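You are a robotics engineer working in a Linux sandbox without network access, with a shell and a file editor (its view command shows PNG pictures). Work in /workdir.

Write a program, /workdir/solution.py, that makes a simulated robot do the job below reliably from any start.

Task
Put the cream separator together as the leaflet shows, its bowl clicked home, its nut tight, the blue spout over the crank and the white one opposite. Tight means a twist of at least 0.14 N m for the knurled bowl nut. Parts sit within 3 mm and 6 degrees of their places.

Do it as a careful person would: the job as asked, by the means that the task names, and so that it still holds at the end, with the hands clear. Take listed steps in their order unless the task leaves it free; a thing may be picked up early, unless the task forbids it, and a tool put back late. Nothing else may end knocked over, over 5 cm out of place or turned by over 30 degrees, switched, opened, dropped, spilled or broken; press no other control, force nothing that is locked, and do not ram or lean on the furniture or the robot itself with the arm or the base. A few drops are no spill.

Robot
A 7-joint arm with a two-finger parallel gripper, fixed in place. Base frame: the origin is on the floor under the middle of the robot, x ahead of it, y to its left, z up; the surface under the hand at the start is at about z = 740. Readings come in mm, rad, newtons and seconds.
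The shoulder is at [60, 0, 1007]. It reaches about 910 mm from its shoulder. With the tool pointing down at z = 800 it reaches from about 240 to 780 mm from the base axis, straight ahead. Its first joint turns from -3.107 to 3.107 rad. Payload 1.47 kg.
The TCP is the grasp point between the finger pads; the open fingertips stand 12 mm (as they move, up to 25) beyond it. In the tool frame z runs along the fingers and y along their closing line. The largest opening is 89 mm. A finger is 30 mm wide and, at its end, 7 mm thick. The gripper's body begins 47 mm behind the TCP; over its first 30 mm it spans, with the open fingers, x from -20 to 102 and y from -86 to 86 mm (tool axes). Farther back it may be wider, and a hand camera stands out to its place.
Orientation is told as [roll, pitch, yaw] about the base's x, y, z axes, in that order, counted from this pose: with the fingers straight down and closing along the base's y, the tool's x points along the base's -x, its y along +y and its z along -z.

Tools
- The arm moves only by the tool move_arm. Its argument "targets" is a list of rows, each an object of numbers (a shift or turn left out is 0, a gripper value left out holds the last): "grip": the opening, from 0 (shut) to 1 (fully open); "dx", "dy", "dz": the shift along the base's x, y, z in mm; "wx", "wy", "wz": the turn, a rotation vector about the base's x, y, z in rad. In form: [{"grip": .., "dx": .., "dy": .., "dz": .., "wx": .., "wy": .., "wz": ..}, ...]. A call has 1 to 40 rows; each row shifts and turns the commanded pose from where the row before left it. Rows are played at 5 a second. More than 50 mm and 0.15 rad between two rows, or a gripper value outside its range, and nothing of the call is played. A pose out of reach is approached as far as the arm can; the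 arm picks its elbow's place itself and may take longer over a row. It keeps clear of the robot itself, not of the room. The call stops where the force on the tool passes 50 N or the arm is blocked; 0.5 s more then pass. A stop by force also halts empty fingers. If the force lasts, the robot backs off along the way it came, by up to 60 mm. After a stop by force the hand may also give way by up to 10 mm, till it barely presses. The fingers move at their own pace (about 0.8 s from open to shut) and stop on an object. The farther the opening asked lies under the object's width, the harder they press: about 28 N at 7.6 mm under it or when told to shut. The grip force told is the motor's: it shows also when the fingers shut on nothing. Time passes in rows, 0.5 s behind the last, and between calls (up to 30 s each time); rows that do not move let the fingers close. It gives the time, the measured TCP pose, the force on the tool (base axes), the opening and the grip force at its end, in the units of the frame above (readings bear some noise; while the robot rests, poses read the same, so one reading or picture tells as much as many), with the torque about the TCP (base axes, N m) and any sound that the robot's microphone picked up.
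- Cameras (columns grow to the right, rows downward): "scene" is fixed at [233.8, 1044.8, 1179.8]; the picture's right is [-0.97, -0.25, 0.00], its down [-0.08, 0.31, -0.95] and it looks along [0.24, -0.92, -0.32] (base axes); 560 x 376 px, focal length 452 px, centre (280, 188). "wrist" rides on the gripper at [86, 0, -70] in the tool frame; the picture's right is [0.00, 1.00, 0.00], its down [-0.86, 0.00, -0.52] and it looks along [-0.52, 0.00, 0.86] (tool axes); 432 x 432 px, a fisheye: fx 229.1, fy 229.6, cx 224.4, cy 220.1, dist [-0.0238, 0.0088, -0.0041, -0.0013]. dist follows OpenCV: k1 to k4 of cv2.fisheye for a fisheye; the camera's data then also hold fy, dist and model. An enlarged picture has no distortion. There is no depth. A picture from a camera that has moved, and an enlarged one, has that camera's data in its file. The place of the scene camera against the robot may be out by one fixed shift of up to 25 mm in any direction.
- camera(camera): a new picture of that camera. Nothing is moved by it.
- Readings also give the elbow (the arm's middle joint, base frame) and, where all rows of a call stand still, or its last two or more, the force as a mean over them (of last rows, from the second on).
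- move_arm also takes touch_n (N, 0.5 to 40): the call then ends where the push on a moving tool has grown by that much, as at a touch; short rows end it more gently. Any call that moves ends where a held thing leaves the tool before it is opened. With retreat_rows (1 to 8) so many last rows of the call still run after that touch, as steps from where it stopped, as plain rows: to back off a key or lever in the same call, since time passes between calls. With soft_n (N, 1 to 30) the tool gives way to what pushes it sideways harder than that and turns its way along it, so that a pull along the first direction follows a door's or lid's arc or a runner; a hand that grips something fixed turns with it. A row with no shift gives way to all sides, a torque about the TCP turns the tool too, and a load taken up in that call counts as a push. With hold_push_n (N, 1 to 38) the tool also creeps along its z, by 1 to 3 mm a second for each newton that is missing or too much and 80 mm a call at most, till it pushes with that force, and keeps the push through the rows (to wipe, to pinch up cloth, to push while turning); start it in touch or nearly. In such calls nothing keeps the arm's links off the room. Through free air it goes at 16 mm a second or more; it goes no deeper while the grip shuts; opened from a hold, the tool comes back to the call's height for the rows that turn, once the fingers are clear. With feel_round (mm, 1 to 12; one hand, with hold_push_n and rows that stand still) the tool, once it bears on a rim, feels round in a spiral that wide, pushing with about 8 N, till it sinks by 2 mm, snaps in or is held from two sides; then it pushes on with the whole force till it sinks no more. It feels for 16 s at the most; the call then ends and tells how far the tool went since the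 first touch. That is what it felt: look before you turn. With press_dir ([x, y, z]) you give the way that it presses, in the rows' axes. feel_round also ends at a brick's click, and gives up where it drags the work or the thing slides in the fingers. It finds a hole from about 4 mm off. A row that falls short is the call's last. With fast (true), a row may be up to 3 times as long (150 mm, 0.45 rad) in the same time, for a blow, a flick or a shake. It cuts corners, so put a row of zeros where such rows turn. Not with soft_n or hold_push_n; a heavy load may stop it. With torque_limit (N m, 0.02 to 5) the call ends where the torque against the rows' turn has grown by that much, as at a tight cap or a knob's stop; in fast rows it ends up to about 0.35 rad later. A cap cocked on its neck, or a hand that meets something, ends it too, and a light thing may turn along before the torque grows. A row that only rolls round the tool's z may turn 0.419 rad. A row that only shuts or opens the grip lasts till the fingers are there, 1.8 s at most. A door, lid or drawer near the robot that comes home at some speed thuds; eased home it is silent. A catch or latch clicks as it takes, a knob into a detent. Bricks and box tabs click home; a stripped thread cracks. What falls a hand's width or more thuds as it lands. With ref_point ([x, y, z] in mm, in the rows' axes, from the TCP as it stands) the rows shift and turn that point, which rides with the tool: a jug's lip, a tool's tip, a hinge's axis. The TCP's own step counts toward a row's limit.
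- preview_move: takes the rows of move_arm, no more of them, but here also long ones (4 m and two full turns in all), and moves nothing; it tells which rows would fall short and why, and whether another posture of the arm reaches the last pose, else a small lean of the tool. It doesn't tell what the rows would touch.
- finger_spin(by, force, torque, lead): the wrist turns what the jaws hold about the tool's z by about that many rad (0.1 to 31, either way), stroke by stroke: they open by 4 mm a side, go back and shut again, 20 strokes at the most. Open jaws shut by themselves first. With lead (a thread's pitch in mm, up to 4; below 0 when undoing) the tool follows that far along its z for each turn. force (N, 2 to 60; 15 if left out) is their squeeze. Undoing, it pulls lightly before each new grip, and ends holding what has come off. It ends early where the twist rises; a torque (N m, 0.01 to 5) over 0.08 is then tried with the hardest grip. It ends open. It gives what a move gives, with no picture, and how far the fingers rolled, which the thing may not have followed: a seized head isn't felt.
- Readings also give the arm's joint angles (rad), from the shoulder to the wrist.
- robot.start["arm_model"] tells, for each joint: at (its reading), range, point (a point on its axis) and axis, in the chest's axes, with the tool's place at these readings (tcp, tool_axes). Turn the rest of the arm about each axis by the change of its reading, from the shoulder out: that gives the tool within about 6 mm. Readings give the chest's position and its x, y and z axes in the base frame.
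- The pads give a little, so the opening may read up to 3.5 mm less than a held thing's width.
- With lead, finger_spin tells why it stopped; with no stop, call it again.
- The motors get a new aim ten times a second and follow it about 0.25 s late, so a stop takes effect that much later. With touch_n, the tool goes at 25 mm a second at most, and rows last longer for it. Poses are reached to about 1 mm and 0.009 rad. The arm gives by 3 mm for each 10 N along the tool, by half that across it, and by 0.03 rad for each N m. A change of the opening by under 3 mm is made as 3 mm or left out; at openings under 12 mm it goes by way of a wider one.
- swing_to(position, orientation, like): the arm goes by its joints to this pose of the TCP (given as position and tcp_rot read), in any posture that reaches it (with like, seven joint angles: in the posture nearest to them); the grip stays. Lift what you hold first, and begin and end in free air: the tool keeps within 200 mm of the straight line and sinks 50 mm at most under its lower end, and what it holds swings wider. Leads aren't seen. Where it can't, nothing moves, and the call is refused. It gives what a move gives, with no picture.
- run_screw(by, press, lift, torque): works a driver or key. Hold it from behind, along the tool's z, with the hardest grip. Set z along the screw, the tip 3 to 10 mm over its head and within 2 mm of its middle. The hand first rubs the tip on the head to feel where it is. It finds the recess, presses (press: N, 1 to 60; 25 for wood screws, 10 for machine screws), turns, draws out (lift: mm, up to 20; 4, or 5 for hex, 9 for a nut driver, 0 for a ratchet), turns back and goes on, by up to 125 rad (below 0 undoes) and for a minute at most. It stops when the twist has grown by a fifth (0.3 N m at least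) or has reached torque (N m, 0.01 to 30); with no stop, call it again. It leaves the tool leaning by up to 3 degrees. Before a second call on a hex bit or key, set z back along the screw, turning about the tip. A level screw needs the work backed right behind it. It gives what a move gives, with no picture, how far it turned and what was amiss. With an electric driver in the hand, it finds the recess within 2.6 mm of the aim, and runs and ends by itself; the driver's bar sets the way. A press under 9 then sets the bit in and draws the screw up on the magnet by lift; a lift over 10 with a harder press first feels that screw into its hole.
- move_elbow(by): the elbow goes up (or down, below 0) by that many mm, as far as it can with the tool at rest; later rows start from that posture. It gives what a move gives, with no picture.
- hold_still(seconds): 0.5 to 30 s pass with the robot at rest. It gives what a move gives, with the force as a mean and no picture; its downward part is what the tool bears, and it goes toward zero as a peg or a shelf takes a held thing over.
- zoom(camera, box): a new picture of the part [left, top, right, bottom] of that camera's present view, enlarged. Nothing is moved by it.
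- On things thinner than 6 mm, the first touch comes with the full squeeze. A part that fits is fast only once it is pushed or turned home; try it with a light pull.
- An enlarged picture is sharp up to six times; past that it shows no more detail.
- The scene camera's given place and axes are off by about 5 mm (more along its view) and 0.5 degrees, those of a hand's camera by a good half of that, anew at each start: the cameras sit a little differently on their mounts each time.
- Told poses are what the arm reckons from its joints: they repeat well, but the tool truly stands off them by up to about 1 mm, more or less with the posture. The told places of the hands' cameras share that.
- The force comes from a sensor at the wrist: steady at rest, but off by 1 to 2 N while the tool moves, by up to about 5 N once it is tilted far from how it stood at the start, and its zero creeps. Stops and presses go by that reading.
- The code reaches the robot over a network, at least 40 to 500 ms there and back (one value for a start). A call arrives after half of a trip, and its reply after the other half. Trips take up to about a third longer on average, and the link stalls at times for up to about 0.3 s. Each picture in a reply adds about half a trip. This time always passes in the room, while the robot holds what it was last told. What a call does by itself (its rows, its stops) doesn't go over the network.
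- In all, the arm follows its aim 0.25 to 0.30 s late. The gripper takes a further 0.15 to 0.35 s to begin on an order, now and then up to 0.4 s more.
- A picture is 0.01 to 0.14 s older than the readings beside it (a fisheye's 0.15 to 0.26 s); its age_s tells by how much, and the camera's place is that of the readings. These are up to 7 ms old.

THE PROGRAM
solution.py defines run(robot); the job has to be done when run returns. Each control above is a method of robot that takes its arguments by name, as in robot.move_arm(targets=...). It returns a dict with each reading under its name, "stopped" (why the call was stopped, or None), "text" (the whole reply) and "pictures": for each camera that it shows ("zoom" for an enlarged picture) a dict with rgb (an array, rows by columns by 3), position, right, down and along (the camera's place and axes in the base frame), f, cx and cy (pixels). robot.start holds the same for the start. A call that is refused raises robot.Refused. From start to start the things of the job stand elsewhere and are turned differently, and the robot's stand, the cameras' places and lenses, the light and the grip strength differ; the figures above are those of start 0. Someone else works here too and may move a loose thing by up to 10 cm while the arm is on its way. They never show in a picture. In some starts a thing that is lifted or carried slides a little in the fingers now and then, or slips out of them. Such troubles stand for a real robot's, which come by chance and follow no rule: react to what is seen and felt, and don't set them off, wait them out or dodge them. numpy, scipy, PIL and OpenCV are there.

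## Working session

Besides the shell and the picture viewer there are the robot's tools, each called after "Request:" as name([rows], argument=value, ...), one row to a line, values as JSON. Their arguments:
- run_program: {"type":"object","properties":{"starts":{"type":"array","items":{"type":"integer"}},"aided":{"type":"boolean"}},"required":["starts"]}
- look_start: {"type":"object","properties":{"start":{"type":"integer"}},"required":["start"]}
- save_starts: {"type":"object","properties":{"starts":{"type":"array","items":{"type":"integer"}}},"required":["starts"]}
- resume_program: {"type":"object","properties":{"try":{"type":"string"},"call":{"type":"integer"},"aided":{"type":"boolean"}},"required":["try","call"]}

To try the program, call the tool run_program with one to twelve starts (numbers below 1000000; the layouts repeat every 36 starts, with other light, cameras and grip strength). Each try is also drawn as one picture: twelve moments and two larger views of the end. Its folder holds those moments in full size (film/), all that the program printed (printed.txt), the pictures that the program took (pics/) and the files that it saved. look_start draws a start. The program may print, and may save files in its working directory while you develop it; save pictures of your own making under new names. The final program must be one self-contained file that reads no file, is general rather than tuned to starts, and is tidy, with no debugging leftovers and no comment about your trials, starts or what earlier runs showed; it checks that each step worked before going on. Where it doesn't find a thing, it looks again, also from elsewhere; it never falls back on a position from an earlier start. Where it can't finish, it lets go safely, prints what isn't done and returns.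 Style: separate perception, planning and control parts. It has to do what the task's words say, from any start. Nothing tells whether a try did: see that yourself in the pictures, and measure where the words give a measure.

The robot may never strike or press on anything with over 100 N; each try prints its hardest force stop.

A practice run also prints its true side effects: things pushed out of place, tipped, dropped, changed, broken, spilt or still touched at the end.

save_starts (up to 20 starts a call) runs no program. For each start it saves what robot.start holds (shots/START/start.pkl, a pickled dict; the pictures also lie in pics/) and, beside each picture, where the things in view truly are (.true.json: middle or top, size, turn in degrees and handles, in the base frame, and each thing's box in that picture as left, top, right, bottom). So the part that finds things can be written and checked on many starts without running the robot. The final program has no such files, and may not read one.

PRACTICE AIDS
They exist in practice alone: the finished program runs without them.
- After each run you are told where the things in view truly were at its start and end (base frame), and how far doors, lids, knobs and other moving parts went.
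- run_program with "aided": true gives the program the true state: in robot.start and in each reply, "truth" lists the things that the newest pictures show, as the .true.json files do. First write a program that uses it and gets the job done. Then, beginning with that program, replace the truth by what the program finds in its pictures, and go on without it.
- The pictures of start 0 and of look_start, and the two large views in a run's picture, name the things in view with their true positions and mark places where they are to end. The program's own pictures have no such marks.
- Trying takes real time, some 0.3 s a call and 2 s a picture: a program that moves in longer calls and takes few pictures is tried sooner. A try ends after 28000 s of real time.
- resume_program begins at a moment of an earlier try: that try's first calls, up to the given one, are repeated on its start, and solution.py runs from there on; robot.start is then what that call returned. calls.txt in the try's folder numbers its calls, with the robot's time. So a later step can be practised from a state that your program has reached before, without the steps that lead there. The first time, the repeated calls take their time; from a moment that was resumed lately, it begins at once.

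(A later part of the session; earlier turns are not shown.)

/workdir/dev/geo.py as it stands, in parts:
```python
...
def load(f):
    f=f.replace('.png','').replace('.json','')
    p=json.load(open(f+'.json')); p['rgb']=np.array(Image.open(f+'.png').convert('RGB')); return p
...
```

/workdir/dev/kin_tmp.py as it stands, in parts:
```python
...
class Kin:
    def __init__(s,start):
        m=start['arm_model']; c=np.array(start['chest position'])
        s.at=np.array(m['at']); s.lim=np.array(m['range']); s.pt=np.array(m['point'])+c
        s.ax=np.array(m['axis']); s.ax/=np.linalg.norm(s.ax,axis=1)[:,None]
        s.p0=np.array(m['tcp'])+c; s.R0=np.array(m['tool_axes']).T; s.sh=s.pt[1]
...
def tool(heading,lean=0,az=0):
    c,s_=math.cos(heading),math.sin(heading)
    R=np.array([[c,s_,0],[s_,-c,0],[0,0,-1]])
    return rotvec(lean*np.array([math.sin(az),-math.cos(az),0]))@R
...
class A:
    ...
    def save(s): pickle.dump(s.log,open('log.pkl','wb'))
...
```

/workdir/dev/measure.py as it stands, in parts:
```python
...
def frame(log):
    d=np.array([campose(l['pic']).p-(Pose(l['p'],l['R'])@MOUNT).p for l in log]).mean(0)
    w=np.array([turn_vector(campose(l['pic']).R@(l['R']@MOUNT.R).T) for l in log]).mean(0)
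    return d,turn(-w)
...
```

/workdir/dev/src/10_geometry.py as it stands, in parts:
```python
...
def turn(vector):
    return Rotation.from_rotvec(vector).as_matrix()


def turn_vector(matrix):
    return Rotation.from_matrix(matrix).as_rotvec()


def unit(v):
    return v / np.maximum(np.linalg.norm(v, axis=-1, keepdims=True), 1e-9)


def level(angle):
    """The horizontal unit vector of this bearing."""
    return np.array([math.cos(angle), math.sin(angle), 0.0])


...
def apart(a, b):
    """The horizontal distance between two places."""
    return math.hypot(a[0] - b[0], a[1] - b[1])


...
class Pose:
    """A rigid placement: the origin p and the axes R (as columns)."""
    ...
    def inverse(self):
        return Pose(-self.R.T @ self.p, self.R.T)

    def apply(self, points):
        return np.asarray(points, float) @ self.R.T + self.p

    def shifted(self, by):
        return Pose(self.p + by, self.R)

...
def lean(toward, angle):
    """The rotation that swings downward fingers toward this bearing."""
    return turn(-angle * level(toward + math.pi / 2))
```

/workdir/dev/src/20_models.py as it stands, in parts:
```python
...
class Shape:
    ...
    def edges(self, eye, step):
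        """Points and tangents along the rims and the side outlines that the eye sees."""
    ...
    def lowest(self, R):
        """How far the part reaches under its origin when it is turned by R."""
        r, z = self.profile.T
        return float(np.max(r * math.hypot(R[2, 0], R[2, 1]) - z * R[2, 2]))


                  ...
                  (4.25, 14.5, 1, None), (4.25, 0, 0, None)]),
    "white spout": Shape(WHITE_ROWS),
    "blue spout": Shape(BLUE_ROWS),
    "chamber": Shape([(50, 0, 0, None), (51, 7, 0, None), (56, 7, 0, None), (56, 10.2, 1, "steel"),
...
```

Request:
run_program(starts=[0,1,2,3,4,5,6,7,8,9])

```text
start 0: the program ran to its end; ended at 30 s after 22 calls; force stops 0; side effects: none; picture: runs/008_start0/film.png
truly, at the start (base frame, mm): bowl ring middle [382.0, 241.0, 753.0], turned -85.0 degrees; disc carrier middle [695.0, 445.0, 762.0], turned 166.0 degrees; separator disc middle [489.0, 449.0, 771.0], turned -92.0 degrees; separator disc middle [487.0, 379.0, 771.0], turned -92.0 degrees; separator disc middle [484.0, 309.0, 771.0], turned -92.0 degrees; separator disc middle [481.0, 239.0, 771.0], turned -92.0 degrees; separator disc middle [573.0, 446.0, 771.0], turned -92.0 degrees; separator disc middle [570.0, 376.0, 771.0], turned -92.0 degrees; separator disc middle [568.0, 306.0, 771.0], turned -92.0 degrees; top disc middle [565.0, 236.0, 777.0], turned -92.0 degrees; bowl hood middle [363.0, 513.0, 768.0], turned -34.0 degrees; skim milk spout middle [480.0, -233.0, 764.0], turned 102.0 degrees; cream spout middle [425.0, -469.0, 756.0], turned 175.0 degrees; float chamber middle [663.0, -139.0, 763.0], turned -8.0 degrees; milk float middle [378.0, 12.0, 750.0], turned 79.0 degrees; milk tank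 middle [714.0, -445.0, 784.0], turned 153.0 degrees
truly, at the end (base frame, mm): bowl ring middle [382.0, 241.0, 753.0], turned -85.0 degrees; disc carrier middle [695.0, 445.0, 762.0], turned 166.0 degrees; separator disc middle [489.0, 449.0, 771.0], turned -92.0 degrees; separator disc middle [487.0, 379.0, 771.0], turned -92.0 degrees; separator disc middle [484.0, 309.0, 771.0], turned -92.0 degrees; separator disc middle [481.0, 239.0, 771.0], turned -92.0 degrees; separator disc middle [573.0, 446.0, 771.0], turned -92.0 degrees; separator disc middle [570.0, 376.0, 771.0], turned -92.0 degrees; separator disc middle [568.0, 306.0, 771.0], turned -92.0 degrees; top disc middle [565.0, 236.0, 777.0], turned -92.0 degrees; bowl hood middle [363.0, 513.0, 768.0], turned -34.0 degrees; skim milk spout middle [480.0, -233.0, 764.0], turned 102.0 degrees; cream spout middle [425.0, -469.0, 756.0], turned 175.0 degrees; float chamber middle [663.0, -139.0, 763.0], turned -8.0 degrees; milk float middle [378.0, 12.0, 750.0], turned 79.0 degrees; milk tank middle [714.0, -445.0, 784.0], turned 153.0 degrees

start 1: the program ran to its end; ended at 22 s after 22 calls; force stops 0; side effects: none; picture: runs/008_start1/film.png
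truly, at the start (base frame, mm): bowl ring middle [406.0, 219.0, 753.0], turned -81.0 degrees; disc carrier middle [453.0, 99.0, 770.0], turned -27.0 degrees; separator disc middle [501.0, 384.0, 771.0], turned -89.0 degrees; separator disc middle [502.0, 314.0, 771.0], turned -89.0 degrees; separator disc middle [502.0, 244.0, 771.0], turned -89.0 degrees; separator disc middle [503.0, 174.0, 771.0], turned -89.0 degrees; separator disc middle [585.0, 385.0, 771.0], turned -89.0 degrees; separator disc middle [586.0, 315.0, 771.0], turned -89.0 degrees; separator disc middle [586.0, 245.0, 771.0], turned -89.0 degrees; top disc middle [587.0, 175.0, 777.0], turned -89.0 degrees; bowl hood middle [395.0, 425.0, 768.0], turned -11.0 degrees; skim milk spout middle [339.0, -234.0, 764.0], turned 63.0 degrees; cream spout middle [409.0, -509.0, 756.0], turned -19.0 degrees; float chamber middle [533.0, -286.0, 763.0], turned 42.0 degrees; milk float middle [771.0, 209.0, 750.0], turned 112.0 degrees; milk tank middle [627.0, -521.0, 784.0], turned 164.0 degrees
truly, at the end (base frame, mm): bowl ring middle [406.0, 219.0, 753.0], turned -81.0 degrees; disc carrier middle [453.0, 99.0, 770.0], turned -27.0 degrees; separator disc middle [501.0, 384.0, 771.0], turned -89.0 degrees; separator disc middle [502.0, 314.0, 771.0], turned -89.0 degrees; separator disc middle [502.0, 244.0, 771.0], turned -89.0 degrees; separator disc middle [503.0, 174.0, 771.0], turned -89.0 degrees; separator disc middle [585.0, 385.0, 771.0], turned -89.0 degrees; separator disc middle [586.0, 315.0, 771.0], turned -89.0 degrees; separator disc middle [586.0, 245.0, 771.0], turned -89.0 degrees; top disc middle [587.0, 175.0, 777.0], turned -89.0 degrees; bowl hood middle [395.0, 425.0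, 768.0], turned -11.0 degrees; skim milk spout middle [339.0, -234.0, 764.0], turned 63.0 degrees; cream spout middle [409.0, -509.0, 756.0], turned -19.0 degrees; float chamber middle [533.0, -286.0, 763.0], turned 42.0 degrees; milk float middle [771.0, 209.0, 750.0], turned 112.0 degrees; milk tank middle [627.0, -521.0, 784.0], turned 164.0 degrees

start 2: the program ran to its end; ended at 25 s after 22 calls; force stops 0; side effects: none; picture: runs/008_start2/film.png
truly, at the start (base frame, mm): bowl ring middle [431.0, 266.0, 753.0], turned -93.0 degrees; disc carrier middle [492.0, 16.0, 768.0], turned -153.0 degrees; separator disc middle [613.0, 433.0, 771.0], turned -99.0 degrees; separator disc middle [602.0, 363.0, 771.0], turned -99.0 degrees; separator disc middle [592.0, 294.0, 771.0], turned -99.0 degrees; separator disc middle [581.0, 225.0, 771.0], turned -99.0 degrees; separator disc middle [696.0, 420.0, 771.0], turned -99.0 degrees; separator disc middle [685.0, 351.0, 771.0], turned -99.0 degrees; separator disc middle [675.0, 281.0, 771.0], turned -99.0 degrees; top disc middle [664.0, 212.0, 777.0], turned -99.0 degrees; bowl hood middle [408.0, 376.0, 768.0], turned 5.0 degrees; skim milk spout middle [455.0, -177.0, 764.0], turned 26.0 degrees; cream spout middle [475.0, -456.0, 756.0], turned -74.0 degrees; float chamber middle [661.0, -197.0, 763.0], turned -172.0 degrees; milk float middle [715.0, 37.0, 750.0], turned 169.0 degrees; milk tank middle [690.0, -409.0, 784.0], turned 152.0 degrees
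truly, at the end (base frame, mm): bowl ring middle [431.0, 266.0, 753.0], turned -93.0 degrees; disc carrier middle [492.0, 16.0, 768.0], turned -153.0 degrees; separator disc middle [613.0, 433.0, 771.0], turned -99.0 degrees; separator disc middle [602.0, 363.0, 771.0], turned -99.0 degrees; separator disc middle [592.0, 294.0, 771.0], turned -99.0 degrees; separator disc middle [581.0, 225.0, 771.0], turned -99.0 degrees; separator disc middle [696.0, 420.0, 771.0], turned -99.0 degrees; separator disc middle [685.0, 351.0, 771.0], turned -99.0 degrees; separator disc middle [675.0, 281.0, 771.0], turned -99.0 degrees; top disc middle [664.0, 212.0, 777.0], turned -99.0 degrees; bowl hood middle [408.0, 376.0, 768.0], turned 5.0 degrees; skim milk spout middle [455.0, -177.0, 764.0], turned 26.0 degrees; cream spout middle [475.0, -456.0, 756.0], turned -74.0 degrees; float chamber middle [661.0, -197.0, 763.0], turned -172.0 degrees; milk float middle [715.0, 37.0, 750.0], turned 169.0 degrees; milk tank middle [690.0, -409.0, 784.0], turned 152.0 degrees

start 3: the program ran to its end; ended at 28 s after 22 calls; force stops 0; side effects: none; picture: runs/008_start3/film.png
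truly, at the start (base frame, mm): bowl ring middle [497.0, 127.0, 753.0], turned -79.0 degrees; disc carrier middle [766.0, 314.0, 762.0], turned 119.0 degrees; separator disc middle [603.0, 345.0, 771.0], turned -90.0 degrees; separator disc middle [603.0, 275.0, 771.0], turned -90.0 degrees; separator disc middle [603.0, 205.0, 771.0], turned -90.0 degrees; separator disc middle [603.0, 135.0, 771.0], turned -90.0 degrees; separator disc middle [687.0, 345.0, 771.0], turned -90.0 degrees; separator disc middle [687.0, 275.0, 771.0], turned -90.0 degrees; separator disc middle [687.0, 205.0, 771.0], turned -90.0 degrees; top disc middle [687.0, 135.0, 777.0], turned -90.0 degrees; bowl hood middle [457.0, 337.0, 768.0], turned 180.0 degrees; skim milk spout middle [494.0, -168.0, 764.0], turned -79.0 degrees; cream spout middle [459.0, -516.0, 756.0], turned -96.0 degrees; float chamber middle [750.0, -261.0, 763.0], turned 3.0 degrees; milk float middle [797.0, -10.0, 750.0], turned -3.0 degrees; milk tank middle [650.0, -490.0, 784.0], turned -163.0 degrees
truly, at the end (base frame, mm): bowl ring middle [497.0, 127.0, 753.0], turned -79.0 degrees; disc carrier middle [766.0, 314.0, 762.0], turned 119.0 degrees; separator disc middle [603.0, 345.0, 771.0], turned -90.0 degrees; separator disc middle [603.0, 275.0, 771.0], turned -90.0 degrees; separator disc middle [603.0, 205.0, 771.0], turned -90.0 degrees; separator disc middle [603.0, 135.0, 771.0], turned -90.0 degrees; separator disc middle [687.0, 345.0, 771.0], turned -90.0 degrees; separator disc middle [687.0, 275.0, 771.0], turned -90.0 degrees; separator disc middle [687.0, 205.0, 771.0], turned -90.0 degrees; top disc middle [687.0, 135.0, 777.0], turned -90.0 degrees; bowl hood middle [457.0, 337.0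, 768.0], turned 180.0 degrees; skim milk spout middle [494.0, -168.0, 764.0], turned -79.0 degrees; cream spout middle [459.0, -516.0, 756.0], turned -96.0 degrees; float chamber middle [750.0, -261.0, 763.0], turned 3.0 degrees; milk float middle [797.0, -10.0, 750.0], turned -3.0 degrees; milk tank middle [650.0, -490.0, 784.0], turned -163.0 degrees

start 4: the program ran to its end; ended at 20 s after 22 calls; force stops 0; side effects: none; picture: runs/008_start4/film.png
truly, at the start (base frame, mm): bowl ring middle [430.0, 210.0, 753.0], turned -90.0 degrees; disc carrier middle [764.0, 251.0, 762.0], turned -52.0 degrees; separator disc middle [540.0, 371.0, 771.0], turned -88.0 degrees; separator disc middle [542.0, 301.0, 771.0], turned -88.0 degrees; separator disc middle [545.0, 231.0, 771.0], turned -88.0 degrees; separator disc middle [547.0, 161.0, 771.0], turned -88.0 degrees; separator disc middle [624.0, 374.0, 771.0], turned -88.0 degrees; separator disc middle [626.0, 304.0, 771.0], turned -88.0 degrees; separator disc middle [629.0, 234.0, 771.0], turned -88.0 degrees; top disc middle [631.0, 164.0, 777.0], turned -88.0 degrees; bowl hood middle [424.0, 313.0, 768.0], turned -35.0 degrees; skim milk spout middle [448.0, -72.0, 764.0], turned 113.0 degrees; cream spout middle [613.0, -309.0, 756.0], turned -9.0 degrees; float chamber middle [699.0, -44.0, 763.0], turned -54.0 degrees; milk float middle [765.0, 125.0, 750.0], turned -88.0 degrees; milk tank middle [752.0, -518.0, 784.0], turned -89.0 degrees
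truly, at the end (base frame, mm): bowl ring middle [430.0, 210.0, 753.0], turned -90.0 degrees; disc carrier middle [764.0, 251.0, 762.0], turned -52.0 degrees; separator disc middle [540.0, 371.0, 771.0], turned -88.0 degrees; separator disc middle [542.0, 301.0, 771.0], turned -88.0 degrees; separator disc middle [545.0, 231.0, 771.0], turned -88.0 degrees; separator disc middle [547.0, 161.0, 771.0], turned -88.0 degrees; separator disc middle [624.0, 374.0, 771.0], turned -88.0 degrees; separator disc middle [626.0, 304.0, 771.0], turned -88.0 degrees; separator disc middle [629.0, 234.0, 771.0], turned -88.0 degrees; top disc middle [631.0, 164.0, 777.0], turned -88.0 degrees; bowl hood middle [424.0, 313.0, 768.0], turned -35.0 degrees; skim milk spout middle [448.0, -72.0, 764.0], turned 113.0 degrees; cream spout middle [613.0, -309.0, 756.0], turned -9.0 degrees; float chamber middle [699.0, -44.0, 763.0], turned -54.0 degrees; milk float middle [765.0, 125.0, 750.0], turned -88.0 degrees; milk tank middle [752.0, -518.0, 784.0], turned -89.0 degrees

start 5: the program ran to its end; ended at 20 s after 22 calls; force stops 0; side effects: none; picture: runs/008_start5/film.png
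truly, at the start (base frame, mm): bowl ring middle [430.0, 257.0, 753.0], turned -121.0 degrees; disc carrier middle [587.0, 193.0, 768.0], turned -30.0 degrees; separator disc middle [561.0, 535.0, 771.0], turned -89.0 degrees; separator disc middle [562.0, 465.0, 771.0], turned -89.0 degrees; separator disc middle [564.0, 395.0, 771.0], turned -89.0 degrees; separator disc middle [565.0, 325.0, 771.0], turned -89.0 degrees; separator disc middle [645.0, 536.0, 771.0], turned -89.0 degrees; separator disc middle [646.0, 466.0, 771.0], turned -89.0 degrees; separator disc middle [648.0, 396.0, 771.0], turned -89.0 degrees; top disc middle [649.0, 326.0, 777.0], turned -89.0 degrees; bowl hood middle [403.0, 453.0, 768.0], turned 71.0 degrees; skim milk spout middle [437.0, -147.0, 764.0], turned -137.0 degrees; cream spout middle [381.0, -366.0, 756.0], turned -3.0 degrees; float chamber middle [676.0, 4.0, 763.0], turned -166.0 degrees; milk float middle [851.0, 298.0, 750.0], turned 30.0 degrees; milk tank middle [659.0, -427.0, 784.0], turned 91.0 degrees
truly, at the end (base frame, mm): bowl ring middle [430.0, 257.0, 753.0], turned -121.0 degrees; disc carrier middle [587.0, 193.0, 768.0], turned -30.0 degrees; separator disc middle [561.0, 535.0, 771.0], turned -89.0 degrees; separator disc middle [562.0, 465.0, 771.0], turned -89.0 degrees; separator disc middle [564.0, 395.0, 771.0], turned -89.0 degrees; separator disc middle [565.0, 325.0, 771.0], turned -89.0 degrees; separator disc middle [645.0, 536.0, 771.0], turned -89.0 degrees; separator disc middle [646.0, 466.0, 771.0], turned -89.0 degrees; separator disc middle [648.0, 396.0, 771.0], turned -89.0 degrees; top disc middle [649.0, 326.0, 777.0], turned -89.0 degrees; bowl hood middle [403.0, 453.0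, 768.0], turned 71.0 degrees; skim milk spout middle [437.0, -147.0, 764.0], turned -137.0 degrees; cream spout middle [381.0, -366.0, 756.0], turned -3.0 degrees; float chamber middle [676.0, 4.0, 763.0], turned -166.0 degrees; milk float middle [851.0, 298.0, 750.0], turned 30.0 degrees; milk tank middle [659.0, -427.0, 784.0], turned 91.0 degrees

start 6: the program ran to its end; ended at 29 s after 22 calls; force stops 0; side effects: none; picture: runs/008_start6/film.png
truly, at the start (base frame, mm): bowl ring middle [423.0, 259.0, 753.0], turned -91.0 degrees; disc carrier middle [502.0, 47.0, 770.0], turned -159.0 degrees; separator disc middle [533.0, 379.0, 771.0], turned -91.0 degrees; separator disc middle [533.0, 309.0, 771.0], turned -91.0 degrees; separator disc middle [532.0, 239.0, 771.0], turned -91.0 degrees; separator disc middle [531.0, 169.0, 771.0], turned -91.0 degrees; separator disc middle [617.0, 378.0, 771.0], turned -91.0 degrees; separator disc middle [617.0, 308.0, 771.0], turned -91.0 degrees; separator disc middle [616.0, 238.0, 771.0], turned -91.0 degrees; top disc middle [615.0, 168.0, 777.0], turned -91.0 degrees; bowl hood middle [493.0, 507.0, 768.0], turned -51.0 degrees; skim milk spout middle [463.0, -224.0, 764.0], turned 172.0 degrees; cream spout middle [434.0, -417.0, 756.0], turned 51.0 degrees; float chamber middle [683.0, -262.0, 763.0], turned 167.0 degrees; milk float middle [718.0, -52.0, 750.0], turned 142.0 degrees; milk tank middle [662.0, -496.0, 784.0], turned 133.0 degrees
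truly, at the end (base frame, mm): bowl ring middle [423.0, 259.0, 753.0], turned -91.0 degrees; disc carrier middle [502.0, 47.0, 770.0], turned -159.0 degrees; separator disc middle [533.0, 379.0, 771.0], turned -91.0 degrees; separator disc middle [533.0, 309.0, 771.0], turned -91.0 degrees; separator disc middle [532.0, 239.0, 771.0], turned -91.0 degrees; separator disc middle [531.0, 169.0, 771.0], turned -91.0 degrees; separator disc middle [617.0, 378.0, 771.0], turned -91.0 degrees; separator disc middle [617.0, 308.0, 771.0], turned -91.0 degrees; separator disc middle [616.0, 238.0, 771.0], turned -91.0 degrees; top disc middle [615.0, 168.0, 777.0], turned -91.0 degrees; bowl hood middle [493.0, 507.0, 768.0], turned -51.0 degrees; skim milk spout middle [463.0, -224.0, 764.0], turned 172.0 degrees; cream spout middle [434.0, -417.0, 756.0], turned 51.0 degrees; float chamber middle [683.0, -262.0, 763.0], turned 167.0 degrees; milk float middle [718.0, -52.0, 750.0], turned 142.0 degrees; milk tank middle [662.0, -496.0, 784.0], turned 133.0 degrees

start 7: the program ran to its end; ended at 21 s after 22 calls; force stops 0; side effects: none; picture: runs/008_start7/film.png
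truly, at the start (base frame, mm): bowl ring middle [368.0, 366.0, 753.0], turned -63.0 degrees; disc carrier middle [671.0, 393.0, 762.0], turned 111.0 degrees; separator disc middle [503.0, 545.0, 771.0], turned -90.0 degrees; separator disc middle [503.0, 475.0, 771.0], turned -90.0 degrees; separator disc middle [503.0, 405.0, 771.0], turned -90.0 degrees; separator disc middle [503.0, 335.0, 771.0], turned -90.0 degrees; separator disc middle [587.0, 545.0, 771.0], turned -90.0 degrees; separator disc middle [587.0, 475.0, 771.0], turned -90.0 degrees; separator disc middle [587.0, 405.0, 771.0], turned -90.0 degrees; top disc middle [587.0, 335.0, 777.0], turned -90.0 degrees; bowl hood middle [410.0, 525.0, 768.0], turned 3.0 degrees; skim milk spout middle [425.0, 80.0, 764.0], turned 138.0 degrees; cream spout middle [490.0, -412.0, 756.0], turned 174.0 degrees; float chamber middle [487.0, -176.0, 763.0], turned 167.0 degrees; milk float middle [689.0, 244.0, 750.0], turned -167.0 degrees; milk tank middle [791.0, -336.0, 784.0], turned 54.0 degrees
truly, at the end (base frame, mm): bowl ring middle [368.0, 366.0, 753.0], turned -63.0 degrees; disc carrier middle [671.0, 393.0, 762.0], turned 111.0 degrees; separator disc middle [503.0, 545.0, 771.0], turned -90.0 degrees; separator disc middle [503.0, 475.0, 771.0], turned -90.0 degrees; separator disc middle [503.0, 405.0, 771.0], turned -90.0 degrees; separator disc middle [503.0, 335.0, 771.0], turned -90.0 degrees; separator disc middle [587.0, 545.0, 771.0], turned -90.0 degrees; separator disc middle [587.0, 475.0, 771.0], turned -90.0 degrees; separator disc middle [587.0, 405.0, 771.0], turned -90.0 degrees; top disc middle [587.0, 335.0, 777.0], turned -90.0 degrees; bowl hood middle [410.0, 525.0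, 768.0], turned 3.0 degrees; skim milk spout middle [425.0, 80.0, 764.0], turned 138.0 degrees; cream spout middle [490.0, -412.0, 756.0], turned 174.0 degrees; float chamber middle [487.0, -176.0, 763.0], turned 167.0 degrees; milk float middle [689.0, 244.0, 750.0], turned -167.0 degrees; milk tank middle [791.0, -336.0, 784.0], turned 54.0 degrees

start 8: the program ran to its end; ended at 24 s after 22 calls; force stops 0; side effects: none; picture: runs/008_start8/film.png
truly, at the start (base frame, mm): bowl ring middle [346.0, 328.0, 753.0], turned -86.0 degrees; disc carrier middle [362.0, 27.0, 762.0], turned -60.0 degrees; separator disc middle [500.0, 463.0, 771.0], turned -91.0 degrees; separator disc middle [499.0, 393.0, 771.0], turned -91.0 degrees; separator disc middle [497.0, 324.0, 771.0], turned -91.0 degrees; separator disc middle [495.0, 254.0, 771.0], turned -91.0 degrees; separator disc middle [584.0, 461.0, 771.0], turned -91.0 degrees; separator disc middle [583.0, 391.0, 771.0], turned -91.0 degrees; separator disc middle [581.0, 321.0, 771.0], turned -91.0 degrees; top disc middle [579.0, 252.0, 777.0], turned -91.0 degrees; bowl hood middle [387.0, 574.0, 768.0], turned 32.0 degrees; skim milk spout middle [419.0, -160.0, 764.0], turned 11.0 degrees; cream spout middle [376.0, -358.0, 756.0], turned 83.0 degrees; float chamber middle [628.0, -162.0, 763.0], turned 5.0 degrees; milk float middle [728.0, 289.0, 750.0], turned -43.0 degrees; milk tank middle [554.0, -404.0, 784.0], turned -8.0 degrees
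truly, at the end (base frame, mm): bowl ring middle [346.0, 328.0, 753.0], turned -86.0 degrees; disc carrier middle [362.0, 27.0, 762.0], turned -60.0 degrees; separator disc middle [500.0, 463.0, 771.0], turned -91.0 degrees; separator disc middle [499.0, 393.0, 771.0], turned -91.0 degrees; separator disc middle [497.0, 324.0, 771.0], turned -91.0 degrees; separator disc middle [495.0, 254.0, 771.0], turned -91.0 degrees; separator disc middle [584.0, 461.0, 771.0], turned -91.0 degrees; separator disc middle [583.0, 391.0, 771.0], turned -91.0 degrees; separator disc middle [581.0, 321.0, 771.0], turned -91.0 degrees; top disc middle [579.0, 252.0, 777.0], turned -91.0 degrees; bowl hood middle [387.0, 574.0, 768.0], turned 32.0 degrees; skim milk spout middle [419.0, -160.0, 764.0], turned 11.0 degrees; cream spout middle [376.0, -358.0, 756.0], turned 83.0 degrees; float chamber middle [628.0, -162.0, 763.0], turned 5.0 degrees; milk float middle [728.0, 289.0, 750.0], turned -43.0 degrees; milk tank middle [554.0, -404.0, 784.0], turned -8.0 degrees

start 9: the program ran to its end; ended at 32 s after 22 calls; force stops 0; side effects: none; picture: runs/008_start9/film.png
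truly, at the start (base frame, mm): bowl ring middle [363.0, 318.0, 753.0], turned -115.0 degrees; disc carrier middle [706.0, 464.0, 762.0], turned 91.0 degrees; separator disc middle [534.0, 541.0, 771.0], turned -102.0 degrees; separator disc middle [519.0, 473.0, 771.0], turned -102.0 degrees; separator disc middle [505.0, 404.0, 771.0], turned -102.0 degrees; separator disc middle [490.0, 336.0, 771.0], turned -102.0 degrees; separator disc middle [616.0, 524.0, 771.0], turned -102.0 degrees; separator disc middle [601.0, 456.0, 771.0], turned -102.0 degrees; separator disc middle [587.0, 387.0, 771.0], turned -102.0 degrees; top disc middle [572.0, 319.0, 777.0], turned -102.0 degrees; bowl hood middle [335.0, 484.0, 768.0], turned -93.0 degrees; skim milk spout middle [419.0, -110.0, 764.0], turned -77.0 degrees; cream spout middle [433.0, -393.0, 756.0], turned 56.0 degrees; float chamber middle [595.0, -125.0, 763.0], turned -21.0 degrees; milk float middle [724.0, 367.0, 750.0], turned -171.0 degrees; milk tank middle [689.0, -372.0, 784.0], turned -94.0 degrees
truly, at the end (base frame, mm): bowl ring middle [363.0, 318.0, 753.0], turned -115.0 degrees; disc carrier middle [706.0, 464.0, 762.0], turned 91.0 degrees; separator disc middle [534.0, 541.0, 771.0], turned -102.0 degrees; separator disc middle [519.0, 473.0, 771.0], turned -102.0 degrees; separator disc middle [505.0, 404.0, 771.0], turned -102.0 degrees; separator disc middle [490.0, 336.0, 771.0], turned -102.0 degrees; separator disc middle [616.0, 524.0, 771.0], turned -102.0 degrees; separator disc middle [601.0, 456.0, 771.0], turned -102.0 degrees; separator disc middle [587.0, 387.0, 771.0], turned -102.0 degrees; top disc middle [572.0, 319.0, 777.0], turned -102.0 degrees; bowl hood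 middle [335.0, 484.0, 768.0], turned -93.0 degrees; skim milk spout middle [419.0, -110.0, 764.0], turned -77.0 degrees; cream spout middle [433.0, -393.0, 756.0], turned 56.0 degrees; float chamber middle [595.0, -125.0, 763.0], turned -21.0 degrees; milk float middle [724.0, 367.0, 750.0], turned -171.0 degrees; milk tank middle [689.0, -372.0, 784.0], turned -94.0 degrees
```

```bash
cd /workdir
cat > dev/src/30_vision.py <<'E'

# ======================================================================== perception: pictures and fits

MOUNT = Pose([86.0, 0.0, -70.0], Rotation.from_matrix(
    np.array([[0, 1, 0], [-0.8555, 0, -0.5178], [-0.5178, 0, 0.8555]]).T).as_matrix())


def finger_reach(gap):
    """How far the fingertips stand beyond the TCP; they swing forward as they shut."""
    return math.sqrt(55.0 ** 2 - (gap / 2 - 9.0) ** 2) - 30.0


def sample(image, uv):
    flat = uv.reshape(-1, 2).astype(np.float32)
    block = np.zeros((len(flat) // 256 + 1, 256, 2), np.float32)
    block.reshape(-1, 2)[:len(flat)] = flat
    values = cv2.remap(image, block, None, cv2.INTER_LINEAR, borderMode=cv2.BORDER_REPLICATE)
    return values.reshape(-1, *image.shape[2:])[:len(flat)].reshape(uv.shape[:-1] + image.shape[2:])


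def ramp(values, low, high):
    return np.clip((values - low) / (high - low), 0, 1)


class Rig:
    """What is known of the wrist camera: the fixed offset of its told poses from the arm's,
    how it really sits on its mount, and how the table's wood looks to it."""

    def __init__(self):
        self.offsets = []
        self.seat = Pose([0, 0, 0])
        self.woods = []

    def note(self, told, tool):
        expected = tool @ MOUNT
        self.offsets.append(np.r_[told.p - expected.p, turn_vector(told.R @ expected.R.T)])

    def mount_pose(self, told):
        offset = np.mean(self.offsets, axis=0)
        return Pose(told.p - offset[:3], turn(-offset[3:]) @ told.R)


class Picture:
    """An undistorted picture of the wrist camera (whose x is right, y down and z along)."""

    def __init__(self, data, rig, tool, gap):
        self.rgb, self.rig, self.gap = np.asarray(data["rgb"]), rig, gap
        self.f, self.centre = data["f"], np.array([data["cx"], data["cy"]]) - 0.5
        axes = np.array([data["right"], data["down"], data["along"]], float).T
        self.told = Pose(data["position"], Rotation.from_matrix(axes).as_matrix())
        rig.note(self.told, tool)
        self.place()
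        self.tone = cv2.GaussianBlur(np.sqrt(self.rgb.astype(np.float32) + 8), (0, 0), 0.9)
        self.cache = {}

    def place(self):
        """Sets the camera's and the tool's pose by the rig's present calibration."""
        mount = self.rig.mount_pose(self.told)
        self.camera, self.tool = mount @ self.rig.seat, mount @ MOUNT.inverse()

    def project(self, points, camera=None):
        camera = camera or self.camera
        local = (points - camera.p) @ camera.R
        return self.centre + self.f * local[..., :2] / np.maximum(local[..., 2:], 1e-3)

    def normals(self, points, tangents):
        along = unit(self.project(points + 0.1 * tangents) - self.project(points))
        return np.stack([-along[..., 1], along[..., 0]], -1)

    def scale(self, point):
        """Pixels for each mm at this place."""
        return self.f / max((point - self.camera.p) @ self.camera.axis, 1.0)

    def shows(self, points):
        """Which points lie inside the picture and not behind a finger."""
        uv = self.project(points)
        seen = ((uv > 3) & (uv < np.array(self.rgb.shape[1::-1]) - 4)).all(-1)
        into_tool = self.tool.inverse()
        start, eye = into_tool.apply(points), into_tool.apply(self.camera.p)
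        tip, half = finger_reach(self.gap), self.gap / 2
        ray = eye - start + 1e-9
        for side in (-1, 1):
            for outer, end in ((half + 9, tip + 0.5), (half + 24, tip - 30)):
                a = (np.array([-16, side * (half - 0.3), -60]) - start) / ray
                b = (np.array([16, side * outer, end]) - start) / ray
                seen &= np.maximum(np.minimum(a, b).max(-1), 0) > np.maximum(a, b).min(-1)
        return seen

    def grain(self, blur):
        """Where thin edges lie and how they run (as cos and sin of twice their normal's angle)."""
        blur = round(max(blur, 1.0) * 2) / 2
        if "edges" not in self.cache:
            gx, gy = cv2.Sobel(self.tone, -1, 1, 0) / 8, cv2.Sobel(self.tone, -1, 0, 1) / 8
            field = np.dstack([(gx * gx - gy * gy).sum(2), (2 * gx * gy).sum(2)])
            power = np.linalg.norm(field, axis=2) + 1e-9
            ridge = (power / cv2.dilate(power, np.ones((3, 3)))) ** 2
            self.cache["edges"] = field * (ridge / (power + 0.15 ** 2))[..., None]
        if blur not in self.cache:
            self.cache[blur] = cv2.GaussianBlur(self.cache["edges"], (0, 0), blur) * (1.6 * blur)
        return self.cache[blur]

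    def tints(self):
        """Each pixel's log ratios red/green and blue/green, and its log brightness."""
        if "tints" not in self.cache:
            light = np.log(cv2.GaussianBlur(self.rgb.astype(np.float32), (0, 0), 1.0) + 6)
            self.cache["tints"] = np.dstack([light[..., 0] - light[..., 1], light[..., 2] - light[..., 1],
                                             light.max(2)])
        return self.cache["tints"]

    def colour(self, name):
        """How well each pixel goes with a named colour (0 to 1), judged against the table's wood."""
        if name not in self.cache:
            red, blue, light = np.moveaxis(self.tints() - np.median(self.rig.woods, axis=0), 2, 0)
            neutral = ramp(blue - red, 0.08, 0.2) * ramp(blue - red, 1.0, 0.75)
            rules = {
                "steel": lambda: neutral * ramp(light, -1.9, -1.5),
                "white": lambda: neutral * ramp(light, -0.35, -0.1),
                "black": lambda: ramp(light, -0.7, -1.1) * ramp(blue - red, -0.2, 0.0),
                "blue": lambda: ramp(blue - red, 0.7, 1.0),
                "brass": lambda: ramp(blue, -0.35, -0.6) * ramp(red + 0.8 * blue, 0.2, 0.0),
                "orange": lambda: ramp(red, 0.3, 0.5) * ramp(blue, -0.05, -0.2) * ramp(red + 0.8 * blue, -0.1, 0.1),
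                "red": lambda: ramp(red, 0.2, 0.4) * ramp(blue, -0.15, 0.05),
                "wood": lambda: ramp(np.hypot(red, blue), 0.14, 0.07),
            }
            self.cache[name] = rules[name]().astype(np.float32)
        return self.cache[name]

    def nearest_edges(self, points, tangents, spread):
        """For each model point: the likeliest edge point across it, the normal, and how clear that edge is."""
        uv, normal = self.project(points), self.normals(points, tangents)
        along = normal[:, ::-1] * [1, -1]
        steps = np.arange(-int(2.5 * spread + 3), int(2.5 * spread + 3) + 1)
        line = uv[:, None] + steps[:, None] * normal[:, None]
        tone = sum(sample(self.tone, line + k * along[:, None]) for k in (-2, 0, 2)) / 3
        slope = np.linalg.norm(tone[:, 2:] - tone[:, :-2], axis=2) / 2
        middle = slope[:, 1:-1]
        worth = ((middle >= slope[:, :-2]) & (middle > slope[:, 2:])) * middle / (middle + 0.15)
        worth = worth * np.exp(-0.5 * (steps[2:-2] / spread) ** 2)
        best = worth.argmax(1)
        a, b, c = (slope[np.arange(len(best)), best + k] for k in range(3))
        offset = steps[best + 2] + np.clip(0.5 * (a - c) / np.minimum(a - 2 * b + c, -1e-6), -0.5, 0.5)
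        return uv + offset[:, None] * normal, normal, (worth.max(1) > 0) * b ** 2 / (b ** 2 + 0.1 ** 2)


def edge_model(shape, pose, picture, step):
    """The edges of a part at this pose that its own body does not hide, in the base frame."""
    points, tangents = shape.edges(pose.inverse().apply(picture.camera.p), step)
    return pose.apply(points), tangents @ pose.R.T


def match(shape, pose, shifts, pictures, tolerance):
    """For each shift of the pose: how well the part's edges and its colours agree with the pictures,
    and how many pictures' worth of it is in view."""
    edge, colour, edge_count, colour_count = np.zeros((4, len(shifts)))
    for picture in pictures:
        if not picture.shows(pose.apply([0, 0, shape.height / 2]) + shifts).any() and len(pictures) > 1:
            continue
        points, tangents = edge_model(shape, pose, picture, 4.0)
        if len(points) < 10:
            continue
        nx, ny = picture.normals(points, tangents).T
        moved = points + shifts[:, None]
        seen = picture.shows(moved)
        grain = sample(picture.grain(tolerance * picture.scale(pose.p)), picture.project(moved))
        agreement = np.clip(grain[..., 0] * (nx * nx - ny * ny) + grain[..., 1] * 2 * nx * ny, -1, 1)
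        edge += (agreement * seen).mean(1)
        edge_count += seen.mean(1)
        patches = shape.patches(pose.inverse().apply(picture.camera.p))
        for name, spots in patches.items():
            moved = pose.apply(spots) + shifts[:, None]
            seen = picture.shows(moved)
            colour += (sample(picture.colour(name), picture.project(moved)) * seen).mean(1) / len(patches)
            colour_count += seen.mean(1) / len(patches)
    colour = np.where(colour_count > 0.05, colour / np.maximum(colour_count, 0.05), 0.5)
    return edge / np.maximum(edge_count, 0.8), colour, edge_count


def square(reach, step):
    """Horizontal shifts on a grid."""
    line = np.arange(-reach, reach + step / 2, step)
    return np.stack(np.meshgrid(line, line, [0.0]), -1).reshape(-1, 3)


def best_shift(shape, pose, shifts, pictures, tolerance):
    """The best of the shifted poses, and its score."""
    edge, colour, _ = match(shape, pose, shifts, pictures, tolerance)
    score = edge * (0.25 + 0.75 * colour)
    return pose.shifted(shifts[score.argmax()]), float(score.max())


def solve_edges(residuals, weights, x, slack, scale):
    """One robust step for parameters x that are expected within their slack of zero."""
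    free = np.flatnonzero(slack)
    r = residuals(x)
    jacobian = np.array([(residuals(x + np.eye(len(x))[k] * slack[k] * 1e-3) - r) * 1e3 for k in free]).T
    step = np.zeros(len(free))
    for _ in range(6):
        w = weights / (1 + ((r + jacobian @ step) / scale) ** 2) / (2 * scale) ** 2
        step = -np.linalg.solve(jacobian.T @ (jacobian * w[:, None]) + np.eye(len(free)),
                                jacobian.T @ (w * r) + x[free] / slack[free])
    x = x.copy()
    x[free] += step * slack[free]
    return x


def observe(shape, pose, picture, spread):
    """Model points (in the part's frame) with the picture's edges that are nearest to them."""
    points, tangents = edge_model(shape, pose, picture, 1.5)
    seen = picture.shows(points)
    points, tangents = points[seen], tangents[seen]
    return (pose.inverse().apply(points),) + picture.nearest_edges(points, tangents, spread)


def fit(shape, pose, pictures, slack, reach=1.5):
    """Refines a pose on the pictures' edges. Slack holds how far it may be off (three shifts, three turns);
    reach is how far edges are looked for. Gives the pose and the share of the edges that were found."""
    slack, pivot = np.array(slack, float), pose.apply([0, 0, shape.height / 2])

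    def moved(x):
        rotation = turn(x[3:])
        return Pose(pivot + x[:3] + rotation @ (pose.p - pivot), rotation @ pose.R)

    def residuals(x):
        at = moved(x)
        return np.concatenate([((picture.project(at.apply(local)) - found) * normal).sum(1)
                               for picture, (local, found, normal, _) in zip(pictures, seen)])

    x = np.zeros(6)
    widest = max(reach * np.median([picture.scale(pivot) for picture in pictures]), 2.0)
    for spread in np.geomspace(widest, 1.5, 5):
        seen = [observe(shape, moved(x), picture, spread) for picture in pictures]
        weights = np.concatenate([entry[3] for entry in seen])
        if len(weights) < 20:
            return pose, 0.0
        x = solve_edges(residuals, weights, x, slack, 0.5 * spread)
    return moved(x), float(np.mean(weights * np.exp(-0.5 * (residuals(x) / 1.3) ** 2)))


def calibrate(rig, shape, pose, pictures):
    """Finds how the camera sits on its mount from pictures of one upright thing, taken from several sides.
    Gives that thing's pose and the share of its edges that were found."""
    mounts = [rig.mount_pose(picture.told) for picture in pictures]
    slack = np.r_[20, 20, 1.0, 3, 3, 3, [0.005] * 3, [0.12] * (3 * len(pictures))]

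    def cameras(x):
        seat = Pose(x[3:6], turn(x[6:9]))
        return [(mount @ seat).shifted(x[9 + 3 * k:12 + 3 * k]) for k, mount in enumerate(mounts)]

    def residuals(x):
        return np.concatenate([((picture.project(pose.apply(local) + x[:3], camera) - found) * normal).sum(1)
                               for picture, camera, (local, found, normal, _) in zip(pictures, cameras(x), seen)])

    x = np.zeros(len(slack))
    seen = []
    for picture in pictures:
        alone, _ = best_shift(shape, pose, square(12, 1.0), [picture], 0.7)
        alone, _ = fit(shape, alone, [picture], [5, 5, 5, 0, 0, 0])
        seen.append(observe(shape, alone, picture, 1.5))
    for spread in (12, 4, 2, 1.5, 1.5):
        weights = np.concatenate([entry[3] for entry in seen])
        x = solve_edges(residuals, weights, x, slack, 0.5 * spread)
        if spread < 4:
            for picture, camera in zip(pictures, cameras(x)):
                picture.camera = camera
            seen = [observe(shape, pose.shifted(x[:3]), picture, spread) for picture in pictures]
    weights = np.concatenate([entry[3] for entry in seen])
    rig.seat = Pose(x[3:6], turn(x[6:9]))
    return pose.shifted(x[:3]), float(np.mean(weights * np.exp(-0.5 * (residuals(x) / 1.3) ** 2)))

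E
cat > dev/src/40_survey.py <<'E'

# ======================================================================== perception: finding things on the table

def work_area(step):
    """Places on the table that the arm can serve."""
    x, y = np.meshgrid(np.arange(220, 960, step), np.arange(-720, 760, step))
    return np.c_[x.ravel(), y.ravel(), np.full(x.size, TABLE_Z)]


def learn_wood(picture):
    """Notes the commonest tint over the work area, which is the bare table's."""
    places = work_area(6.0)
    places = places[picture.shows(places) & (places[:, 0] > 340) & (np.abs(places[:, 1]) < 560)]
    tints = sample(picture.tints(), picture.project(places))
    warm = tints[(tints[:, 0] - tints[:, 1] > 0.15) & (tints[:, 2] > 4.2)]
    if len(warm) > 300:
        picture.rig.woods.append(np.median(warm, axis=0))


def resting(shape, R, floor, place):
    """The pose of a part that is turned by R and rests at the floor's height, its middle over this place."""
    middle = R @ [0, 0, shape.height / 2]
    return Pose([place[0] - middle[0], place[1] - middle[1], floor + shape.lowest(R)], R)


def likely_places(shape, floor, pictures, places):
    """Those of the places where the pictures show an upright part's main colour."""
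    colour, spots = next(iter(shape.patches(np.array([0, 0, 1000.0])).items()))
    if "black" in shape.colours and shape.radius < 20:
        colour, spots = "black", shape.patches(np.array([0, 0, 1000.0]))["black"]
    spots = spots[::max(1, len(spots) // 8)] + UP * (floor - TABLE_Z)
    best = np.zeros(len(places))
    for picture in pictures:
        near = np.flatnonzero(picture.shows(places + spots.mean(0)))
        uv = picture.project(places[near, None] + spots)
        best[near] = np.maximum(best[near], sample(picture.colour(colour), uv).mean(1))
    return places[best > 0.6]


def search(shape, turns, floor, pictures, places, step):
    """Scores a part in each of the turns at the places; gives the local best poses with their scores."""
    found = []
    cells = np.floor(places[:, :2] / 70).astype(int)
    for cell in np.unique(cells, axis=0):
        members = places[(cells == cell).all(1)]
        middle = members.mean(0)
        scored = [best_shift(shape, resting(shape, R, floor, middle), members - middle, pictures, 0.6 * step)
                  for R in turns]
        found.append(max(scored, key=lambda entry: entry[1]))
    peaks = []
    for pose, score in sorted(found, key=lambda entry: -entry[1]):
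        if score > 0.05 and len(peaks) < 16 and all(apart(pose.p, other.p) > 15 for other, _ in peaks):
            peaks.append(best_shift(shape, pose, square(step + 1, 1.0), pictures, 1.0))
    return sorted(peaks, key=lambda entry: -entry[1])
E
cat > dev/lib.py <<'E'
import glob,pickle,json,time
for _f in sorted(glob.glob('/workdir/dev/src/[0-8]*.py')): exec(compile(open(_f).read(),_f,'exec'))
from PIL import Image
np.set_printoptions(precision=2,suppress=True,linewidth=200)
def tile(ims,out='/tmp/m.png',cols=4,sc=1):
    ims=[cv2.resize(i,None,fx=sc,fy=sc,interpolation=cv2.INTER_AREA) for i in ims] if sc!=1 else ims
    H=max(i.shape[0] for i in ims);W=max(i.shape[1] for i in ims)
    M=np.zeros((H*((len(ims)+cols-1)//cols),W*cols,3),np.uint8)
    for k,i in enumerate(ims): M[k//cols*H:k//cols*H+i.shape[0],k%cols*W:k%cols*W+i.shape[1]]=i
    Image.fromarray(M).save(out)
def draw(pic,items,text=''):
    im=pic.rgb.copy()
    for k,(shape,pose) in enumerate(items):
        P,T=edge_model(shape,pose,pic,2.5)
        for (u,v) in pic.project(P[pic.shows(P)]): cv2.circle(im,(int(u*16),int(v*16)),12,[(0,255,0),(255,0,255),(0,255,255)][k%3],-1,cv2.LINE_AA,4)
    cv2.putText(im,text,(4,16),cv2.FONT_HERSHEY_SIMPLEX,0.5,(255,255,0),1,cv2.LINE_AA)
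    return im
def loadlog(run,tag=None):
    log=pickle.load(open(f'/workdir/runs/{run}/log.pkl','rb')); rig=Rig()
    pics=[Picture(l['pic'],rig,Pose(l['p'],l['R']),l['gap']) for l in log]
    for p,l in zip(pics,log): p.place(); p.tag=l['tag']
    return rig,pics
def truth(s):
    T={}
    for f in glob.glob(f'/workdir/shots/{s%36}/pics/*.true.json'):
        for t in json.load(open(f))['things']: T[(t['name'],tuple(t['centre']))]=t
    nm={'bowl ring':'ring','disc carrier':'carrier','separator disc':'disc','bowl hood':'hood','skim milk spout':'white spout','cream spout':'blue spout','float chamber':'chamber','milk float':'float','milk tank':'tank'}
    out=[]
    for t in T.values():
        c=np.array(t['centre']); n=nm.get(t['name'],t['name'])
        if 'spout' in n: c=c+34.5*level(math.radians(t['yaw']))*(1 if n[0]=='w' else -1)
        out.append((n,c,t))
    return out
E
cat > /tmp/t.py <<'E'
exec(open('dev/lib.py').read())
import sys
for s in map(int,sys.argv[1:]):
    rig,pics=loadlog(f'008_start{s}'); t0=time.time()
    for p in pics: learn_wood(p)
    print('start',s,np.median(rig.woods,0),np.std(rig.woods,0)); T=truth(s)
    for n,sh in SHAPES.items():
        fl=TABLE_Z+REST_HEIGHT.get(n,0); pl=likely_places(sh,fl,pics,work_area(4.0))
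        r=search(sh,[np.eye(3)],fl,pics,pl,4.0)
        def lab(p):
            m=min(T,key=lambda t:apart(t[1],p.p)); return ('*' if m[0]==n else m[0][:4])+'%.0f'%apart(m[1],p.p) if apart(m[1],p.p)<45 else '%d,%d'%tuple(p.p[:2])
        print(' ',n,len(pl),' '.join('%.2f(%s)'%(sc,lab(p)) for p,sc in r[:9 if n=='disc' else 3]))
    print(time.time()-t0)
E
python3 /tmp/t.py 0 1
```

```text
start 0 [ 0.11 -0.18  5.03] [0.01 0.01 0.1 ]
  body 662 0.32(528,1) 0.05(531,-83)
  base 12473 0.40(661,40) 0.19(cham11) 0.17(hood1)
  ring 3 0.56(*2)
  carrier 13517 0.25(disc2) 0.24(disc3) 0.24(disc4)
  disc 12838 0.45(*2) 0.43(*2) 0.43(*2) 0.43(*2) 0.41(*1) 0.38(*2) 0.38(*3) 0.24(789,-255) 0.20(hood9)
  top disc 111 0.48(*2) 0.14(floa21) 0.10(floa13)
  hood 12693 0.41(*2) 0.25(cham2) 0.24(661,40)
  nut 266 0.46(789,298) 0.15(floa20) 0.14(top 11)
  white spout 5310 0.50(*2) 0.20(*14) 0.20(*17)
  blue spout 224 0.54(*2) 0.26(*15)
  chamber 11287 0.45(*1) 0.35(whit3) 0.19(whit14)
  float 109 0.43(*2) 0.14(top 1) 0.10(*24)
  tank 8411 0.47(*2) 0.13(whit2) 0.11(*26)
  plug 2674 0.30(560,166) 0.14(220,258) 0.13(717,-375)
  jug 4293 0.14(229,450) 0.13(843,468) 0.13(887,-52)
25.156845331192017
start 1 [ 0.12 -0.23  5.13] [0.02 0.04 0.07]
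  body 573 0.33(529,-48) 0.08(525,-75) 0.05(528,23)
  base 15442 0.41(403,-19) 0.22(cham7) 0.17(whit9)
  ring 2 0.55(*3)
  carrier 16551 0.25(disc3) 0.24(disc2) 0.23(disc2)
  disc 15876 0.41(*3) 0.41(*2) 0.40(*3) 0.39(*3) 0.38(*2) 0.37(*3) 0.32(*3) 0.19(911,405) 0.19(420,-27)
  top disc 110 0.47(*3) 0.19(floa13) 0.18(floa3)
  hood 15299 0.32(*2) 0.25(cham4) 0.23(408,-23)
  nut 283 0.50(690,302) 0.23(floa2) 0.17(top 15)
  white spout 7100 0.50(*4) 0.18(*18) 0.13(cham13)
  blue spout 133 0.52(*3) 0.15(*25)
  chamber 13985 0.44(*3) 0.30(whit6) 0.25(whit14)
  float 151 0.52(*4) 0.12(top 8)
  tank 9731 0.48(*4) 0.13(blue6) 0.13(whit10)
  plug 2747 0.29(587,103) 0.16(221,258) 0.11(589,-562)
  jug 5108 0.11(719,-217) 0.10(835,-86) 0.09(900,-251)
28.327770471572876
```

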